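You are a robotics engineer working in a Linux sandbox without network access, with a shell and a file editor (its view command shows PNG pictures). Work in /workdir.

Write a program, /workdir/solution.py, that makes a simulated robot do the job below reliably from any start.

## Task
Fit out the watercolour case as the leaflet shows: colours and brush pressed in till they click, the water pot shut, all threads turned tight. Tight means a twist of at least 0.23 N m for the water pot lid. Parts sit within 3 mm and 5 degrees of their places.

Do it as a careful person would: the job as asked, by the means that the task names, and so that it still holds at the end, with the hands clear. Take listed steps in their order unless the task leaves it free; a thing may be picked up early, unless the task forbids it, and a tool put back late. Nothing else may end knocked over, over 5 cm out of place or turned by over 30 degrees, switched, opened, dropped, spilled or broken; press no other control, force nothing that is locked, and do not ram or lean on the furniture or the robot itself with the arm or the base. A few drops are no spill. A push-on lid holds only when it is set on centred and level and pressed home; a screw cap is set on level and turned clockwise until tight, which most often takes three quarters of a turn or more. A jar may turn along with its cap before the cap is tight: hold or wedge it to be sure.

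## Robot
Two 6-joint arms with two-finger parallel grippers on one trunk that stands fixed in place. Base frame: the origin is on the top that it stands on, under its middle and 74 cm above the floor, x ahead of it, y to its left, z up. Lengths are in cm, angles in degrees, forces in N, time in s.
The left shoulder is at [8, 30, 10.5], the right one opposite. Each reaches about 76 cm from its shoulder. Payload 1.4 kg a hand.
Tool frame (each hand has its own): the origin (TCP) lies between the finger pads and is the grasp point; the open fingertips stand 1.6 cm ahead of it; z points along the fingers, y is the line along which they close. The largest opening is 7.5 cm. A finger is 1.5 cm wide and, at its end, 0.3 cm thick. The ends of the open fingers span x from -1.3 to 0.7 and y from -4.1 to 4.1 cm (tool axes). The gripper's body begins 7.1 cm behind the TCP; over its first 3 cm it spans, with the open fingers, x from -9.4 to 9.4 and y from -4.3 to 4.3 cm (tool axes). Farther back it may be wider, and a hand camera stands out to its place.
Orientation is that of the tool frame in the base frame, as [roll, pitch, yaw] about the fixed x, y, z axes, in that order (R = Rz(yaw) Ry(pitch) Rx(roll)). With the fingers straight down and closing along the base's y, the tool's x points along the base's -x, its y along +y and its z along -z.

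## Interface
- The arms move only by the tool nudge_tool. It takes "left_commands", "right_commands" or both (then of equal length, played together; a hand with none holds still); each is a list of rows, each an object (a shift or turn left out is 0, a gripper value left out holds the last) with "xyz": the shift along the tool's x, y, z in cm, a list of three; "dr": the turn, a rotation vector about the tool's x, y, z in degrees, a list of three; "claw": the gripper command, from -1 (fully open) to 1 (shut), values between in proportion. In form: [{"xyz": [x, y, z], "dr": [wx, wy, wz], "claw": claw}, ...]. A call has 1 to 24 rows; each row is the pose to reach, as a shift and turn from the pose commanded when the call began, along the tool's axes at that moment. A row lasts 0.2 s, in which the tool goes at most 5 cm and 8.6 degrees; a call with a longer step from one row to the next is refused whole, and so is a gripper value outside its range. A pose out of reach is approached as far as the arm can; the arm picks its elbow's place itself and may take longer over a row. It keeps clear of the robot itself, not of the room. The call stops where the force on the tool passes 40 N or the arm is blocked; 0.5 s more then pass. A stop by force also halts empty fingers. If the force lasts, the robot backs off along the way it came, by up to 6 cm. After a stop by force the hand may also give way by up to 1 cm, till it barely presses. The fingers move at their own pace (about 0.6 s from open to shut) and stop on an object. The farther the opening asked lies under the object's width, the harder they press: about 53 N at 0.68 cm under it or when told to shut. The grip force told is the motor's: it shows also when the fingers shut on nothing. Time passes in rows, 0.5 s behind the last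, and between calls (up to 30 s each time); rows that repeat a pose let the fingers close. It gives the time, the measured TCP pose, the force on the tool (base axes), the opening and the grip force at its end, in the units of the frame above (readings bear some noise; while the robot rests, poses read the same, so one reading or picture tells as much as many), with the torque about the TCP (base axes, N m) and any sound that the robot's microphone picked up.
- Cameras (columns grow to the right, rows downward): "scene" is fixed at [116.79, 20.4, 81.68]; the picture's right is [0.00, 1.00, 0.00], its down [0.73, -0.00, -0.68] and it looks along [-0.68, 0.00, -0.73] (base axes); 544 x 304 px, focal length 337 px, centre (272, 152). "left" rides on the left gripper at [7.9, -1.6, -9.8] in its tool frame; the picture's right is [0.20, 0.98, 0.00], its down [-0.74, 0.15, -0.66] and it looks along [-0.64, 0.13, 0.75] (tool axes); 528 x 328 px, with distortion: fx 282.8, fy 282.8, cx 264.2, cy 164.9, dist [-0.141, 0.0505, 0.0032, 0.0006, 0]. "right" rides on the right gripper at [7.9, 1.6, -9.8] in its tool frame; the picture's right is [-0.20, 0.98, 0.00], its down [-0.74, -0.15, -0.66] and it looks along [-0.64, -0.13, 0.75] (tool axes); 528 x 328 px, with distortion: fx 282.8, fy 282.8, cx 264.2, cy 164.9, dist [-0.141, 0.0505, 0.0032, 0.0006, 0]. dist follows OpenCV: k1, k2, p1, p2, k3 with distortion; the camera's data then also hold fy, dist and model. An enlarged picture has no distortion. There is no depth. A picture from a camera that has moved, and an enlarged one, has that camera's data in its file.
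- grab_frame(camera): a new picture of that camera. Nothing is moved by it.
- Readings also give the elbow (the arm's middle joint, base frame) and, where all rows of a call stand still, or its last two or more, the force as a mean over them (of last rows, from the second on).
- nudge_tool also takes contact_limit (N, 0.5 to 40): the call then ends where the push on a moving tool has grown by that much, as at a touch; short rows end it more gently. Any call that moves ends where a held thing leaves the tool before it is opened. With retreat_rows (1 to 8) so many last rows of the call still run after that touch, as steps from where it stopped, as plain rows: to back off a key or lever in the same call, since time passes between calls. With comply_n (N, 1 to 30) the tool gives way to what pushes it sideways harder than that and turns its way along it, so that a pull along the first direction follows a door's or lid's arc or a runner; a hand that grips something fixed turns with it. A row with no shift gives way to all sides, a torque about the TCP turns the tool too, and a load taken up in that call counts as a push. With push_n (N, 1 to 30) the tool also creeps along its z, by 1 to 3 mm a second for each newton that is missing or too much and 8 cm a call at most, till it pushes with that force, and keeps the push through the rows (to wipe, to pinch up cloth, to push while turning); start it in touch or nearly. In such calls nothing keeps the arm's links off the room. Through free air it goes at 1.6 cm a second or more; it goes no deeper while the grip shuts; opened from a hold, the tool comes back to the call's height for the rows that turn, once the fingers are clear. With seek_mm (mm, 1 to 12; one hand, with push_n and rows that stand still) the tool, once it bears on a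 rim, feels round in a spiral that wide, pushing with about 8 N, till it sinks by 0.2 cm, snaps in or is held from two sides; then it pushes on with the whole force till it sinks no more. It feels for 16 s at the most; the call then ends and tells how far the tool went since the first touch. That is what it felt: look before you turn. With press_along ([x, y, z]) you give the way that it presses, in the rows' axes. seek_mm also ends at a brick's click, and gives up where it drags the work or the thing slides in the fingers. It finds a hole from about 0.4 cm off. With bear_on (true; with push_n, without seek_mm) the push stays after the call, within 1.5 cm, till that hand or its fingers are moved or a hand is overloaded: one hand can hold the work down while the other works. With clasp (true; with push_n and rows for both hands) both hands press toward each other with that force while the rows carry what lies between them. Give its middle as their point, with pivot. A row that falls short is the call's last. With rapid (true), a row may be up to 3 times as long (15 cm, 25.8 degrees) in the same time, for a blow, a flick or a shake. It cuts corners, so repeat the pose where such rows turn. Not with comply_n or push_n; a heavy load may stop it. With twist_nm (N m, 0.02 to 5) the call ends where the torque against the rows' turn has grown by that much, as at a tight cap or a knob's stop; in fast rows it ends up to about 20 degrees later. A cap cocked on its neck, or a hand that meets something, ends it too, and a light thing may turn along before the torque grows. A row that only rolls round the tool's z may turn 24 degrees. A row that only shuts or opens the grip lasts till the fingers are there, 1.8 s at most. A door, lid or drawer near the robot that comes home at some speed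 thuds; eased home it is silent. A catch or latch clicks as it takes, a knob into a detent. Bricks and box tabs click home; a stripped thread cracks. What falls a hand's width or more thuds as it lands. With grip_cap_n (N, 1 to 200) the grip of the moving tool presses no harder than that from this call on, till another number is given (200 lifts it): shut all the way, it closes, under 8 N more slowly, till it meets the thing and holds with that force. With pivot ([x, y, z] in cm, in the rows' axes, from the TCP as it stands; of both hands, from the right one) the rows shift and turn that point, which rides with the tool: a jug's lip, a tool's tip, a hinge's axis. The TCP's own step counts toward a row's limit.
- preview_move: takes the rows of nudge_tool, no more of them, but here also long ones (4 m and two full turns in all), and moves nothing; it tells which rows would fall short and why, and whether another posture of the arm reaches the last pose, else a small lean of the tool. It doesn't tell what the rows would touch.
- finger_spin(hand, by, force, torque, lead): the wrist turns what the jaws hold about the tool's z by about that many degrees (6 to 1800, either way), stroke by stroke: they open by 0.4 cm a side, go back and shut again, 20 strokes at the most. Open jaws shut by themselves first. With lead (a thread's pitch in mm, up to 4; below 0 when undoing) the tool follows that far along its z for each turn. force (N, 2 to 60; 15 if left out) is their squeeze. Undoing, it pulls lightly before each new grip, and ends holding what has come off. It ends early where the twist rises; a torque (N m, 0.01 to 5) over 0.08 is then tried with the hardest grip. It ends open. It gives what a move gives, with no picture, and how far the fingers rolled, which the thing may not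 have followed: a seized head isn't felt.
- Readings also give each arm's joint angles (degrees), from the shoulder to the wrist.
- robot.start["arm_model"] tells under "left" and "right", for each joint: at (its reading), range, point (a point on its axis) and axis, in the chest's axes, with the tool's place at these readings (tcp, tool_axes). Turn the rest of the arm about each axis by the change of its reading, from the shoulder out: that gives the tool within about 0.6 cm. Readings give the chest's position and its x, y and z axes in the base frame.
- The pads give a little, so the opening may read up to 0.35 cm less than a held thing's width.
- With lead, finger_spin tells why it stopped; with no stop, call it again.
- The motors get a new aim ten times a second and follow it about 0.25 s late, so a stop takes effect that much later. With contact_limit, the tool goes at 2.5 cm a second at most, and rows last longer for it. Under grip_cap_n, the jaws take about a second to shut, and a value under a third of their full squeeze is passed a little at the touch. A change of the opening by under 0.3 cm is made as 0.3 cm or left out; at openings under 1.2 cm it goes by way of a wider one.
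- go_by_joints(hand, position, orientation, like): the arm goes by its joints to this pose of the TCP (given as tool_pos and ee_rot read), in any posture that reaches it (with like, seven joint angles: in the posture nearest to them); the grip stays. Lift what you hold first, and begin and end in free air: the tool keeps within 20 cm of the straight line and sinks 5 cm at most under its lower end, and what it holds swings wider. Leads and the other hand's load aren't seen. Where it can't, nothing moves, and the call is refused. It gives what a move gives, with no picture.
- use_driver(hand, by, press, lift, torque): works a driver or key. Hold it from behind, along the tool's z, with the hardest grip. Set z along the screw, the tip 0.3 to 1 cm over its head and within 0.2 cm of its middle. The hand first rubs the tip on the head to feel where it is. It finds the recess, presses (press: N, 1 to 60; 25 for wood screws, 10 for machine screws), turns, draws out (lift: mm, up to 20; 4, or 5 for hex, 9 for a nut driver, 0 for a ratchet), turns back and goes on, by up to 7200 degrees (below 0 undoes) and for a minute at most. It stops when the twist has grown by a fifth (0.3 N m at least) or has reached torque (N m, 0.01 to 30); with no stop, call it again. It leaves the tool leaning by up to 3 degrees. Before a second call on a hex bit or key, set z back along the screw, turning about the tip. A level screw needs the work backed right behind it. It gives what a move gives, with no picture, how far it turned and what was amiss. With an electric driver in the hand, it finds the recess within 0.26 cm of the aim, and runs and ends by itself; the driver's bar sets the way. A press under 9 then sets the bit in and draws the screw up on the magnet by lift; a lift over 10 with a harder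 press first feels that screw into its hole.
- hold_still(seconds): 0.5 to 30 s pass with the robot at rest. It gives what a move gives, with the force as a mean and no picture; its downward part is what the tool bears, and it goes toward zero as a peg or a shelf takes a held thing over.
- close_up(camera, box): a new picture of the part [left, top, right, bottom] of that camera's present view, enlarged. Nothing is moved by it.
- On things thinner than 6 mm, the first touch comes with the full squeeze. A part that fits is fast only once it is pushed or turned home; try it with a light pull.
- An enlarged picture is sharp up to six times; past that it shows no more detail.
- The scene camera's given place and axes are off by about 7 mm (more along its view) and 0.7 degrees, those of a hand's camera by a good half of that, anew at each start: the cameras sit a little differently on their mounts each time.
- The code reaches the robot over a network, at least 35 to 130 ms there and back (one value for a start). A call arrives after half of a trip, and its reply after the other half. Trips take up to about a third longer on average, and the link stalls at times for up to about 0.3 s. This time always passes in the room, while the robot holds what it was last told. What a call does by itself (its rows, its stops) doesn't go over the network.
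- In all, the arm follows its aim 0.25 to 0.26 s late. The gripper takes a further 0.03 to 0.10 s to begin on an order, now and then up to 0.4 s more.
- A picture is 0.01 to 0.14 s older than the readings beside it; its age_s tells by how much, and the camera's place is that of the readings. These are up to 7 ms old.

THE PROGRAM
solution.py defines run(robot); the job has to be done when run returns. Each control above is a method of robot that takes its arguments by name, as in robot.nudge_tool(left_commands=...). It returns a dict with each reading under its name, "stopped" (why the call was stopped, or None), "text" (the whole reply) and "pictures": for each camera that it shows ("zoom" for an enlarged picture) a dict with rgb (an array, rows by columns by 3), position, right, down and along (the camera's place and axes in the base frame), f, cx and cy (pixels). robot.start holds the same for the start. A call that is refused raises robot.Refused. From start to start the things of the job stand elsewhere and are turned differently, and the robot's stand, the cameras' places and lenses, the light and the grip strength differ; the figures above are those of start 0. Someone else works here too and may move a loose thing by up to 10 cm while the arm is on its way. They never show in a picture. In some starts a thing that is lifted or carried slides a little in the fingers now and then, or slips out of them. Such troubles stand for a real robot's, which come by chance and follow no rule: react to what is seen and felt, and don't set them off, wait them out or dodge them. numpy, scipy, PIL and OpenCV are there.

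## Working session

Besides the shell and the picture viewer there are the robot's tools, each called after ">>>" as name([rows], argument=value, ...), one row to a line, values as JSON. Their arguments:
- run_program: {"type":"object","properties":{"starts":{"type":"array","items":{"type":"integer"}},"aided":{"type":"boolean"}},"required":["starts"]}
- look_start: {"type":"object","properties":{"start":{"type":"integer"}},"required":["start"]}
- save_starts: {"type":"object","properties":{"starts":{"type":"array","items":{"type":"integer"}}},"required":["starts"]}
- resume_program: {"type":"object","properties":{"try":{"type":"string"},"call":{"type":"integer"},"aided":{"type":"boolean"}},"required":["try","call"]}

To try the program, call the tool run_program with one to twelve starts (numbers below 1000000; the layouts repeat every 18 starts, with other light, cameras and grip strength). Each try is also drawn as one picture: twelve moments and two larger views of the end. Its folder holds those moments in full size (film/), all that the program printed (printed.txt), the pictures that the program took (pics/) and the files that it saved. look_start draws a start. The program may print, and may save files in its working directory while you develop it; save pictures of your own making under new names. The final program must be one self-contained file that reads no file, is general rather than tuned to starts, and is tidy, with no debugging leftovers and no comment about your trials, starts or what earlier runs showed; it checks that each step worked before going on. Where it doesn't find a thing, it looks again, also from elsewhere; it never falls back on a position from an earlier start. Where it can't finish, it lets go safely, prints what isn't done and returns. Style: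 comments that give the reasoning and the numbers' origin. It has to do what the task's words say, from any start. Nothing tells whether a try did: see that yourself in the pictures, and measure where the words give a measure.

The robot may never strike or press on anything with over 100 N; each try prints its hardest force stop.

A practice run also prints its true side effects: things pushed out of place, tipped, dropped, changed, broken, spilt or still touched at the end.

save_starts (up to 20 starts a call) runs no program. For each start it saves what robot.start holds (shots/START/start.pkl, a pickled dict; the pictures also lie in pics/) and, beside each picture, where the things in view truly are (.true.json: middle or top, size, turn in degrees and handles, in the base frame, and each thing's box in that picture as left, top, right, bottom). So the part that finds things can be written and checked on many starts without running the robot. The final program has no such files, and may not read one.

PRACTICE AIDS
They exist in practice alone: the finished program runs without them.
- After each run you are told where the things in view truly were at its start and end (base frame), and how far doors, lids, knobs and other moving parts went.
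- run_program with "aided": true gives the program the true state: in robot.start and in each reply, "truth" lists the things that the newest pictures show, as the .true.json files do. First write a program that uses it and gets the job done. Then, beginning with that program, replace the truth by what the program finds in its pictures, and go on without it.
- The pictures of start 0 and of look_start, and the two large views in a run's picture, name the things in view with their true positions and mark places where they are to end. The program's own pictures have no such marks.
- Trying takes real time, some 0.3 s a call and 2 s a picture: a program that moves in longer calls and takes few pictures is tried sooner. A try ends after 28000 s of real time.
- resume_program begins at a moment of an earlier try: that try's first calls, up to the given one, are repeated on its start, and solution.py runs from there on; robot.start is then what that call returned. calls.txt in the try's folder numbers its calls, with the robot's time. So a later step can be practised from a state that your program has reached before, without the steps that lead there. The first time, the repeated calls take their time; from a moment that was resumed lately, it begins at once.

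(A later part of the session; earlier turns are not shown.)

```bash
            return longest_turn(self.turns_at(foot, ["pot", "lid"]))

        if len(turns(self.things["pot"][:3, 3])) < 14:
            spots = self.free_spots("pot").reshape(-1, 12, 4, 4)
            room = np.array([len(turns(spot[0, :3, 3])) for spot in spots])
            spots = spots[room >= min(room.max(), 16)].reshape(-1, 4, 4)
            self.fetch("pot", lambda: spots)
            self.set_down(spots)

        def lid_at(height, azimuth):
            return level(*self.things["pot"][:2, 3], height, azimuth)

        self.fetch("lid", lambda: lid_at(LID_SET, CLOCKWISE[::3]), 1)
        self.in_hand = self.in_hand @ level(0, 0, 0, yaw_of(inv(self.in_hand) @ pose(FINGERS_DOWN)))
        for _ in range(3):
            azimuths = turns(self.things["pot"][:3, 3])[1:-1]
            if len(azimuths) < 7:
                raise Trouble("no room to turn the lid")
            self.travel(inverse(hand.base, lid_at(11.5, azimuths[0]) @ inv(self.in_hand)))  # lower down, the lid hides the pot
            if self.refind("pot"):
                break
        else:
            raise Trouble("the pot doesn't stay in its place")
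        self.see_load(self.view)
        hand.settle(lid_at(LID_SET + 1.8, azimuths[0]) @ inv(self.in_hand), 0.2)
        self.see_load(hand.look())
        hand.settle(lid_at(LID_SET + 0.6, azimuths[0]) @ inv(self.in_hand), 0.08)
        hand.follow(hand.line(lid_at(LID_SET - 0.1, azimuths[0]) @ inv(self.in_hand)), 0.15)
        # The thread takes a turn and a half. Pressed down with 16 N, the pot stands still for that
        # and then slips round on the table, at about 0.12 N m.
        turned = 0
        while turned < 640:
            if turned:
                self.regrip_lid(azimuths, max(LID_SET - PITCH * turned / 360, LID_SHUT))
                self.in_hand = inv(LID_GRASP)
            hand.bear([-6 * UP])
            way = level(*(hand.pose @ self.in_hand)[:3, 3], azimuths[1:]) @ inv(self.in_hand)
            if hand.follow(inverse(hand.base, way), press=16):
                raise Trouble("turning the lid was stopped: " + hand.reply["stopped"])
            hand.relax()
            turned += azimuths[0] - azimuths[-1]
        # If the thread has taken, the pot comes along.
        del self.things["pot"]
        self.rise(8)
        self.look()
        if "pot" in self.seen:
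            raise Trouble("the lid's thread has not taken")
        self.held, self.round, self.in_hand = "shut pot", ["shut pot"], self.in_hand @ level(0, 0, -LID_SHUT)

    def meeting(self):
        """A place in the air where the other hand can hold the pot from the side: the pot's foot,
        that hand's pose in the pot's frame, and the azimuths through which this one can turn."""
        x, y, z, turn, tilt = grid(np.arange(20, 47, 4), np.arange(-28, 29, 4), [11, 14], [-20, 0, 20], [90, 98])
        feet = np.c_[x, y, z]
        azimuth = bearing(feet - WAIST[self.other.side]) + turn
        # Its fingertips reach 1.9 cm past the pot's axis, and keep 1.3 cm below the lid.
        holds = tool(feet + 1.3 * UP, azimuth, tilt) @ pose(p=(0, 0, 0.3))
        with self.other_hand():
            cost = self.costs(holds, 7.5, ["other arm"]) + self.costs(holds @ pose(p=(0, 0, -self.STANDOFF)), 7.5, [])
        cost += (0.3 * z + 0.03 * norm(feet - self.hand.pose[:3, 3], axis=1) - (tilt / 35) ** 2 * 2
                 + 0.3 * np.maximum(norm(feet - WAIST[self.hand.side], axis=1) - 34, 0)
                 + [np.inf * (cv2.pointPolygonTest(self.table, plain(p[:2]), True) < 2) if cv2.pointPolygonTest(self.table, plain(p[:2]), True) < 2 else 0 for p in feet])
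        for k in np.argsort(cost)[:40]:
            # Within 100 degrees of its azimuth, the two hands stay clear of each other.
            azimuths = longest_turn(self.turns_at(feet[k], ["other arm"]) & (np.abs(wrap(CLOCKWISE - azimuth[k])) < 100))
            if cost[k] < np.inf and len(azimuths) >= 8:
                return feet[k], shifted(holds[k], -feet[k]), azimuths[1:]
        raise Trouble("no room for both hands at the pot")

    STANDOFF = 10.0

    def tighten(self):
        """The table can't hold the pot against the twist that is asked, so the other hand does."""
        hand, name = self.hand, "shut pot"
        if not self.held:
            self.fetch(name, lambda: self.free_spots(name), 1)
            self.in_hand = self.in_hand @ level(0, 0, 0, yaw_of(inv(self.in_hand) @ pose(FINGERS_DOWN)))
        foot, hold, azimuths = self.meeting()
        back = pose(p=(0, 0, -self.STANDOFF))
        with self.other_hand() as other:
            other.grip = -1
            self.travel(inverse(other.base, shifted(hold, foot) @ back))
        try:
            self.travel(inverse(hand.base, level(*foot, azimuths[0]) @ inv(self.in_hand)))
            self.see_load(hand.look())
            hand.settle(level(*foot, azimuths[0]) @ inv(self.in_hand), 0.2)
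            hold = shifted(hold, (hand.pose @ self.in_hand)[:3, 3])
            other.settle(hold @ pose(p=(0, 0, -4)), 0.3)
            other.settle(hold, 0.25)
            other.set_opening(0)
            DEBUG(self, 'gripped')
            if not -0.45 < other.opening - 2 * POT_RADIUS < 0.25:
                raise Trouble("the other hand missed the pot")
            for stroke in range(8):
                if stroke:
                    self.regrip_lid(azimuths, foot[2] + LID_SHUT)
                hand.take(other.reply if not stroke else hand.reply)
                pot = hand.pose @ self.in_hand
                # The twist grows by about 0.07 N m in each of these steps.
                for angle in np.arange(5, azimuths[0] - azimuths[-1] + 1, 5):
                    if hand.follow(inverse(hand.base, pot @ level(0, 0, 0, -angle) @ inv(self.in_hand))):
                        raise Trouble("tightening was stopped: " + hand.reply["stopped"])
                    self.twist = hand.reply[hand.side + "_moment"][2]
                    DEBUG(self, angle)
                    if self.twist >= TIGHT:
                        break
                hand.relax()
                if self.twist >= TIGHT:
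                    break
            else:
                raise Trouble("the lid doesn't get tight")
        finally:
            with self.other_hand():
                other.take(hand.reply)
                other.set_opening(7.5)
                other.move(shifted(hold, foot) @ back if norm(hold[:3, 3]) < 5 else hold @ back)
                self.tuck()
        self.set_down(self.free_spots(name))


TIGHT = 0.42


def DEBUG(*a): pass
E
cat > dev/e13.py <<'E'

def tr(w, key):
    t = w.robot.grab_frame(camera=w.hand.side).get('truth', [])
    return [(x['centre'], x['yaw'], x['tilt']) for x in t if key in x['name']]
def DEBUG(w, tag):
    h = w.hand; t = tr(w, 'pot')
    if tag == 'gripped': h.look(); w.other.look(); w.scene_view()
    print(tag, w.other.opening, 'tw %.2f' % ((h.aims - h.read)[5] * STIFFNESS[5]), 'Mz', h.reply[h.side + '_moment'][2], h.reply[w.other.side + '_moment'][2], 'F', h.reply[h.side + '_wrist_force'], w.robot.heard, len(t) > 1 and (t[0][1], (t[0][1] - t[1][1]) % 360, t[1][2]))
    if any('crack' in s for s in w.robot.heard): raise Trouble('cracked')
TIGHT = 1.5
def run(robot):
    w = Job(robot); W.append(w)
    try:
        w.survey(); print('t', w.hand.reply['t'], sorted(w.things)); TAG[0] = 'other'
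        w.ready_other_hand(); print('t', w.hand.reply['t'], untwist(w.other.frame), w.other.errors); TAG[0] = 'lid'
        w.screw_lid(); print('t', w.hand.reply['t'], tr(w, 'pot')); keep(w, 'screwed.pkl'); TAG[0] = 'tight'
        w.tighten()
    finally: keep(w); save()
E
cat > dev/log.py <<'E'


import pickle, time
np.set_printoptions(precision=2, suppress=True, linewidth=170)
LOG = []
def save(): pickle.dump(LOG, open('log.pkl', 'wb'))
def pack(v): return dict(rgb=v.rgb.astype(np.uint8),right=v.T[:3,0],down=v.T[:3,1],along=v.T[:3,2],position=v.eye,f=v.f[0],fy=v.f[1],cx=v.centre[0]+.5,cy=v.centre[1]+.5,dist=v.dist)
_look = Hand.look
def _logged(self):
    v = _look(self); LOG.append(('pic', pack(v), self.pose, self.opening, TAG[0], dict(W[0].things) if W else None, W and W[0].in_hand, W and set(W[0].seated), W and W[0].held, self.reply['t'])); return v
TAG = ['']; W = []
Hand.look = _logged
def keep(w, name='state.pkl'):
    d = {k: v for k, v in vars(w).items() if k not in ('robot', 'hands', 'hand', 'other', 'view')}
    d['side'] = w.hand.side; d['HANDS'] = {s: {k: getattr(h, k) for k in ('errors', 'lag', 'mount', 'frame', 'grip', 'sense')} for s, h in w.hands.items()}
    pickle.dump(d, open(name, 'wb'))
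def revive(robot, path):
    r = robot.hold_still(seconds=0.5)
    robot.start = {**r, 'pictures': {s: robot.grab_frame(camera=s)['pictures'][s] for s in MIRROR}}
    w = Job(robot); d = pickle.load(open(path, 'rb')); side = d.pop('side')
    w.hand, w.other = sorted(w.hands.values(), key=lambda h: h.side != side)
    for s, v in d.pop('HANDS').items(): vars(w.hands[s]).update(v)
    vars(w).update(d); W.append(w)
    return w
E
./mk dev/log.py dev/e13.py; ./py tmp/t30.py; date
```

```text
[49, 3, np.int64(27)]
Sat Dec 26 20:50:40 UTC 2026
```

>>> run_program(starts=[21], aided=true)

```text
start 21: the program crashed; ended at 138 s after 97 calls; force stops 0; side effects: none; picture: runs/025_start21/film.png
truly, at the start (base frame, cm): watercolour case middle [43.7, -32.4, 1.5], turned -38.0 degrees; water pot middle [61.6, -29.9, 2.2], turned -56.0 degrees; watercolour block middle [25.0, -39.3, 0.8], turned -52.0 degrees; watercolour block middle [14.2, -17.4, 0.8], turned -64.0 degrees; watercolour block middle [26.5, -5.3, 0.8], turned -68.0 degrees; watercolour block middle [60.6, -47.8, 0.8], turned -29.0 degrees; watercolour block middle [36.5, -8.6, 0.8], turned -70.0 degrees; watercolour block middle [73.4, -51.2, 0.8], turned -77.0 degrees; watercolour block middle [23.8, -16.4, 0.8], turned -47.0 degrees; watercolour block middle [31.5, -17.1, 0.8], turned -44.0 degrees; watercolour block middle [42.7, -50.0, 0.8], turned -93.0 degrees; watercolour block middle [21.5, -23.2, 0.8], turned -63.0 degrees; water pot lid middle [65.2, -57.7, 0.7], turned 155.0 degrees; travel brush middle [52.7, -18.3, 1.8], turned -19.0 degrees; etching press drive gear middle [44.0, 36.9, 7.0], turned to 0.0 degrees (shut 0.0, open 360.0); watercolour leaflet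 middle [62.2, -4.5, 13.3], turned -45.0 degrees
truly, at the end (base frame, cm): watercolour case middle [44.3, -38.2, 1.5], turned -39.0 degrees; water pot middle [30.0, -44.8, 2.2], turned -146.0 degrees; watercolour block middle [25.0, -39.3, 0.8], turned -52.0 degrees; watercolour block middle [26.5, -5.3, 0.8], turned -68.0 degrees; watercolour block middle [60.6, -47.8, 0.8], turned -29.0 degrees; watercolour block middle [36.5, -8.6, 0.8], turned -70.0 degrees; watercolour block middle [73.4, -51.2, 0.8], turned -77.0 degrees; watercolour block middle [23.8, -16.4, 0.8], turned -47.0 degrees; watercolour block middle [31.5, -17.1, 0.8], turned -44.0 degrees; watercolour block middle [42.7, -50.0, 0.8], turned -93.0 degrees; watercolour block middle [21.5, -23.2, 0.8], turned -63.0 degrees; water pot lid middle [65.2, -57.7, 0.7], turned 155.0 degrees; travel brush middle [52.7, -18.3, 1.8], turned -19.0 degrees; etching press drive gear middle [44.0, 36.9, 7.0], turned to 0.0 degrees (shut 0.0, open 360.0); brush rest middle [52.1, -18.1, 0.9], turned -19.0 degrees
truly, parts that move: etching press drive gear turns from 0 (shut) to 360 (open) degrees: 0 at the start, 0 to 0 on the way, 0 at the end; etching press roller turns from 0 (shut) to 360 (open) degrees: 0 at the start, 0 to 0 on the way, 0 at the end
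t 47.7 ['black', 'blue', 'brown', 'brush', 'case', 'green', 'leaflet', 'lid', 'orange', 'pink', 'pot', 'purple', 'red', 'rest', 'teal', 'yellow']
t 100.2 [0.12 0.24 0.   0.   0.   0.8 ] [ 0.    0.45  0.33  1.18  1.71 -0.34  0.11  0.17  0.29  0.23 -0.13 -0.02 -0.02 -0.06 -0.17 -0.09  0.24  0.07  0.05 -0.04 -0.01 -0.15 -0.15 -0.09 -0.69]
Traceback (most recent call last):
  File "solution.py", line 1954, in run
    w.screw_lid(); print('t', w.hand.reply['t'], tr(w, 'pot')); keep(w, 'screwed.pkl'); TAG[0] = 'tight'
    ~~~~~~~~~~~^^
  File "solution.py", line 1803, in screw_lid
    self.fetch("lid", lambda: lid_at(LID_SET, CLOCKWISE[::3]), 1)
    ~~~~~~~~~~^^^^^^^^^^^^^^^^^^^^^^^^^^^^^^^^^^^^^^^^^^^^^^^^^^^
  File "solution.py", line 1629, in fetch
    self.pick(name, *plan)
    ~~~~~~~~~^^^^^^^^^^^^^
  File "solution.py", line 1533, in pick
    raise Trouble(f"the fingers don't get round the {name}")
<run_path>.Trouble: the fingers don't get round the lid
```

```bash
cd /workdir && ls && wc -l src/*.py && ls runs | tail -8 && cat src/a_geometry.py src/b_things.py
```

```text
__pycache__
dev
mk
pics
py
runs
shots
solution.py
src
start0
tmp
  164 src/a_geometry.py
   68 src/b_things.py
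  122 src/c1_view.py
  315 src/c2_find.py
   49 src/c3_held.py
  142 src/e_plan.py
  243 src/f_hand.py
  281 src/g_world.py
  248 src/h_job.py
  282 src/i_job.py
 1914 total
018_start1
019_start4
020_start4
021_start10
022_start10
023_start10
024_start10
025_start21
import contextlib
import itertools

import cv2
import numpy as np
from scipy.ndimage import gaussian_filter1d, map_coordinates
from scipy.optimize import least_squares, linear_sum_assignment
from scipy.spatial.transform import Rotation

# ======================================================================================
# Geometry. Lengths are in cm, angles in degrees; a pose is a 4x4 matrix, and most of the
# helpers also take stacks of them.
# ======================================================================================

inv, norm = np.linalg.inv, np.linalg.norm
UP = np.array([0.0, 0.0, 1.0])


class Trouble(Exception):
    """A step did not work; the message says which."""


def rot(axis, angle):
    """Rotation about the x, y or z axis (0, 1, 2)."""
    c, s = np.cos(np.radians(angle)), np.sin(np.radians(angle))
    i, j = (axis + 1) % 3, (axis + 2) % 3
    R = np.zeros(np.shape(angle) + (3, 3))
    R[..., axis, axis] = 1
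    R[..., i, i], R[..., j, j], R[..., j, i], R[..., i, j] = c, c, s, -s
    return R


def pose(R=np.eye(3), p=(0, 0, 0)):
    T = np.zeros(np.broadcast_shapes(np.shape(R)[:-2], np.shape(p)[:-1]) + (4, 4))
    T[..., :3, :3], T[..., :3, 3], T[..., 3, 3] = R, p, 1
    return T


def level(x, y, z=0.0, yaw=0.0):
    """An upright pose."""
    return pose(rot(2, yaw), np.stack(np.broadcast_arrays(x, y, z), -1))


def twist(x):
    """The pose of a shift x[:3] and a rotation vector x[3:6]."""
    return pose(cv2.Rodrigues(np.radians(np.asarray(x[3:6], float)))[0], x[:3])


def untwist(T):
    return np.concatenate([T[..., :3, 3], Rotation.from_matrix(T[..., :3, :3]).as_rotvec(degrees=True)], -1)


def carry(T, points):
    """Points (n, 3) or one point of the frame T, in the frame that T is given in."""
    points = np.asarray(points, float)
    if points.ndim == 1:
        return T[..., :3, :3] @ points + T[..., :3, 3]
    return points @ np.swapaxes(T[..., :3, :3], -1, -2) + T[..., None, :3, 3]


def shifted(T, by):
    return pose(T[..., :3, :3], T[..., :3, 3] + by)


def between(A, B, parts):
    """Poses at these parts of the straight way from A to B."""
    turn = Rotation.from_matrix(B[:3, :3] @ A[:3, :3].T).as_rotvec()
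    parts = np.asarray(parts, float)[:, None]
    return pose(Rotation.from_rotvec(turn * parts).as_matrix() @ A[:3, :3],
                A[:3, 3] + (B[:3, 3] - A[:3, 3]) * parts)


def bearing(v):
    return np.degrees(np.arctan2(v[..., 1], v[..., 0]))


def yaw_of(T):
    return bearing(T[..., :3, 0])


def upright(T):
    """The pose on the table under T."""
    return level(*T[:2, 3], 0, yaw_of(T))


def lean_of(T):
    return np.degrees(np.arccos(np.clip(T[..., 2, 2], -1, 1)))


def wrap(angle, period=360):
    return (angle + period / 2) % period - period / 2


def heading(angle):
    return rot(2, angle)[..., 0]


def grid(*axes):
    """All combinations of the values, as one flat array for each axis."""
    return [a.ravel() for a in np.meshgrid(*(np.asarray(a, float) for a in axes), indexing="ij")]


# The arm's links and joint ranges, as robot.start["arm_model"] gives them. The six joints are
# counted so that both arms share one model: waist, shoulder, elbow, wrist pitch, yaw and roll.
MIRROR = {"left": -1, "right": 1}
WAIST = {"left": np.array([6.0, 30.0, 10.5]), "right": np.array([6.0, -30.0, 10.5])}
SHOULDER, UPPER_ARM, FOREARM = np.array([2.0, 0, 0]), 26.4, np.array([24.5, 0, 6.0])
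WRIST_LINK, WRIST_TO_TCP = np.array([0, 0, -7.4]), np.array([4.4, 0, 16.625])
LOWEST = np.array([-148, -88, 13.8, -88, -88, -118])  # at 13.8 the elbow is straight
HIGHEST = np.array([148, 118, 175, 88, 88, 118])
FINGERS_DOWN = np.diag([-1.0, 1.0, -1.0])


def tool(point, azimuth, tilt=0.0, roll=0.0):
    """A tool pose: the fingers lean by tilt toward azimuth. At roll 0 they close along a level
    line and the camera rides on the side away from azimuth."""
    return pose(rot(2, azimuth) @ rot(1, -np.asarray(tilt)) @ FINGERS_DOWN @ rot(2, roll), point)


def links(base, q):
    """Shoulder, elbow and wrist points and the tool pose, for an arm with its waist at base."""
    q = np.moveaxis(np.asarray(q, float), -1, 0)
    waist = base[:3, :3] @ rot(2, q[0])
    shoulder = base[:3, 3] + waist @ SHOULDER
    elbow = shoulder + waist @ rot(1, q[1]) @ (UP * UPPER_ARM)
    wrist = elbow + waist @ rot(1, q[1] + q[2] - 90) @ FOREARM
    pitched = waist @ rot(1, q[1] + q[2] + q[3] - 180)
    R = pitched @ rot(0, -q[4]) @ FINGERS_DOWN @ rot(2, q[5])
    return shoulder, elbow, wrist, pose(R, wrist + pitched @ WRIST_LINK + R @ WRIST_TO_TCP)


def forward(base, q):
    return links(base, q)[3]


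def inverse(base, T):
    """The joint angles for a tool pose, elbow up; NaN where the arm is too short."""
    T = inv(base) @ T
    R = T[..., :3, :3]
    w = T[..., :3, 3] - R @ WRIST_TO_TCP
    waist = bearing(w)
    B = rot(2, -waist) @ R @ FINGERS_DOWN
    pitch = np.degrees(np.arctan2(B[..., 0, 2], B[..., 2, 2]))
    yaw = np.degrees(np.arcsin(np.clip(B[..., 1, 2], -1, 1)))
    roll = -np.degrees(np.arctan2(B[..., 1, 0], B[..., 1, 1]))
    w = (rot(2, -waist) @ w[..., None])[..., 0] - SHOULDER - rot(1, pitch) @ WRIST_LINK
    a, b = UPPER_ARM, norm(FOREARM)
    cosine = ((w ** 2).sum(-1) - a * a - b * b) / (2 * a * b)
    bend = np.arccos(np.where(np.abs(cosine) <= 1, cosine, np.nan))
    shoulder = np.degrees(np.arctan2(w[..., 0], w[..., 2])
                          - np.arctan2(b * np.sin(bend), a + b * np.cos(bend)))
    elbow = np.degrees(bend + np.arctan2(FOREARM[2], FOREARM[0]))
    return np.stack([waist, shoulder, elbow, wrap(pitch + 180 - shoulder - elbow), yaw, roll], -1)


def leeway(q):
    """How far the nearest joint is from the end of its range; negative when out of reach."""
    return np.nan_to_num(np.minimum(q - LOWEST, HIGHEST - q), nan=-99).min(-1)


def jacobian(base, q):
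    """The TCP's shift and turn (base axes) for one degree of each joint, a column each."""
    T, moved = forward(base, q), forward(base, q + 0.01 * np.eye(6))
    return untwist(pose(moved[:, :3, :3] @ T[:3, :3].T, moved[:, :3, 3] - T[:3, 3])).T / 0.01


# ======================================================================================
# The things of the job. Sizes are measured in pictures of them. The case's frame lies on the
# table under the middle of its board, with x along its length toward the ring.
# ======================================================================================

COLOURS = ["yellow", "orange", "red", "pink", "purple", "blue", "teal", "green", "brown", "black"]
# The leaflet lists the back row, then the front row, each from the ring's end.
ORDER = COLOURS[4::-1] + COLOURS[:4:-1]
ROUND = ["lid", "pot", "shut pot"]
LOOSE = COLOURS + ["brush"] + ROUND
BOARD = np.array([27.0, 15.0, 1.6])
WELLS = {name: np.array([-10.9 + 3.9 * (i % 5), 4.4 - 5.2 * (i // 5), 1.2])
         for i, name in enumerate(COLOURS)}
LABEL = np.array([1.73, 2.64])  # the colour on a well's floor
BLOCK = np.array([2.2, 3.2, 1.6])
SNAP = 0.1  # how far a block sinks below the well's floor as it clicks
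PAINT = np.array([1.9, 2.9])  # the colour on a block's white top
RING, RING_RADIUS, RING_TOP = np.array([10.1, 2.6, 1.6]), 2.45, 2.7
CLIPS, CLIP_TOP = np.array([[-4.3, -5.6, 0.0], [2.7, -5.6, 0.0]]), 3.0
POT_RADIUS, POT_HEIGHT, MOUTH_RADIUS = 2.0, 4.4, 1.58
LID_RADIUS, LID_HEIGHT = 2.1, 1.4
LID_SET, LID_SHUT = 4.1, 3.65  # the height of its lower rim when set on the pot, and when screwed down
PITCH = 0.32  # how far it sinks in a turn
HEIGHTS = {"lid": LID_HEIGHT, "pot": POT_HEIGHT, "shut pot": LID_SHUT + LID_HEIGHT, "brush": 1.2,
           **dict.fromkeys(COLOURS, BLOCK[2])}
# The brush's frame lies under its axis, halfway between the places that the clips take.
BRUSH_RADIUS, BRUSH_ENDS, HANDLE_END = 0.6, (-8.0, 9.3), 4.5
BRUSH_SEAT, REST_HEIGHT = np.array([-0.8, -5.6, 2.07]), 1.2
LEAFLET, LEAFLET_LEAN, LEAFLET_FOOT = np.array([42.0, 30.0]), 28.0, 19.3
FOOT_PLATE = np.array([7.2, 20.0])  # the dark plate that each arm stands on


def solid(T, centre, half, radius=0.0, margin=0.0):
    """An obstacle: a box in the frame T whose upright edges are rounded by radius."""
    return inv(T @ pose(p=centre)), np.array(half, float), radius, margin


def solids_of(name, T):
    """The obstacles that stand for a thing at the pose T."""
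    if name == "case":
        return [solid(T, UP * BOARD[2] / 2, BOARD / 2),
                solid(T, RING, (0, 0, RING_TOP - RING[2]), RING_RADIUS)] + [
                    solid(T, clip, (0.3, 0.85, CLIP_TOP)) for clip in CLIPS]
    if name == "leaflet":
        # It falls over at a touch and is only seen from afar, hence the margin.
        board = T @ pose(rot(0, -LEAFLET_LEAN))
        return [solid(board, UP * LEAFLET[1] / 2, (LEAFLET[0] / 2, 0.2, LEAFLET[1] / 2), 0, 1.5),
                solid(T, (0, LEAFLET_FOOT / 2, 0), (LEAFLET[0] / 2, LEAFLET_FOOT / 2, 0.4))]
    if name in ROUND:
        return [solid(T, UP * HEIGHTS[name] / 2, UP * HEIGHTS[name] / 2, POT_RADIUS if name == "pot" else LID_RADIUS)]
    if name == "brush":
        a, b = BRUSH_ENDS
        return [solid(T, ((a + b) / 2, 0, BRUSH_RADIUS), ((b - a) / 2, BRUSH_RADIUS, BRUSH_RADIUS))]
    if name == "rest":
        return [solid(T, (0, 0, 0.15), (4.1, 1.2, 0.15))] + [
            solid(T, (x, 0, 0.85), (0.6, 1.2, 0.85)) for x in (-3.5, 3.5)]
    return [solid(T, UP * BLOCK[2] / 2, BLOCK / 2)]


def balls_of(name):
    """Balls (x, y, z, radius) in a thing's frame that stand for it while it is carried."""
    if name == "brush":
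        return np.array([[x, 0, BRUSH_RADIUS, BRUSH_RADIUS] for x in np.linspace(*BRUSH_ENDS, 12)])
    if name in ROUND:
        return np.array([[*(1.5 * heading(a))[:2], 0.6, 0.6] for a in range(0, 360, 45)])
    return np.array([[x, y, 0.6, 0.6] for x in (-0.6, 0.6) for y in (-1.1, 0, 1.1)])
```

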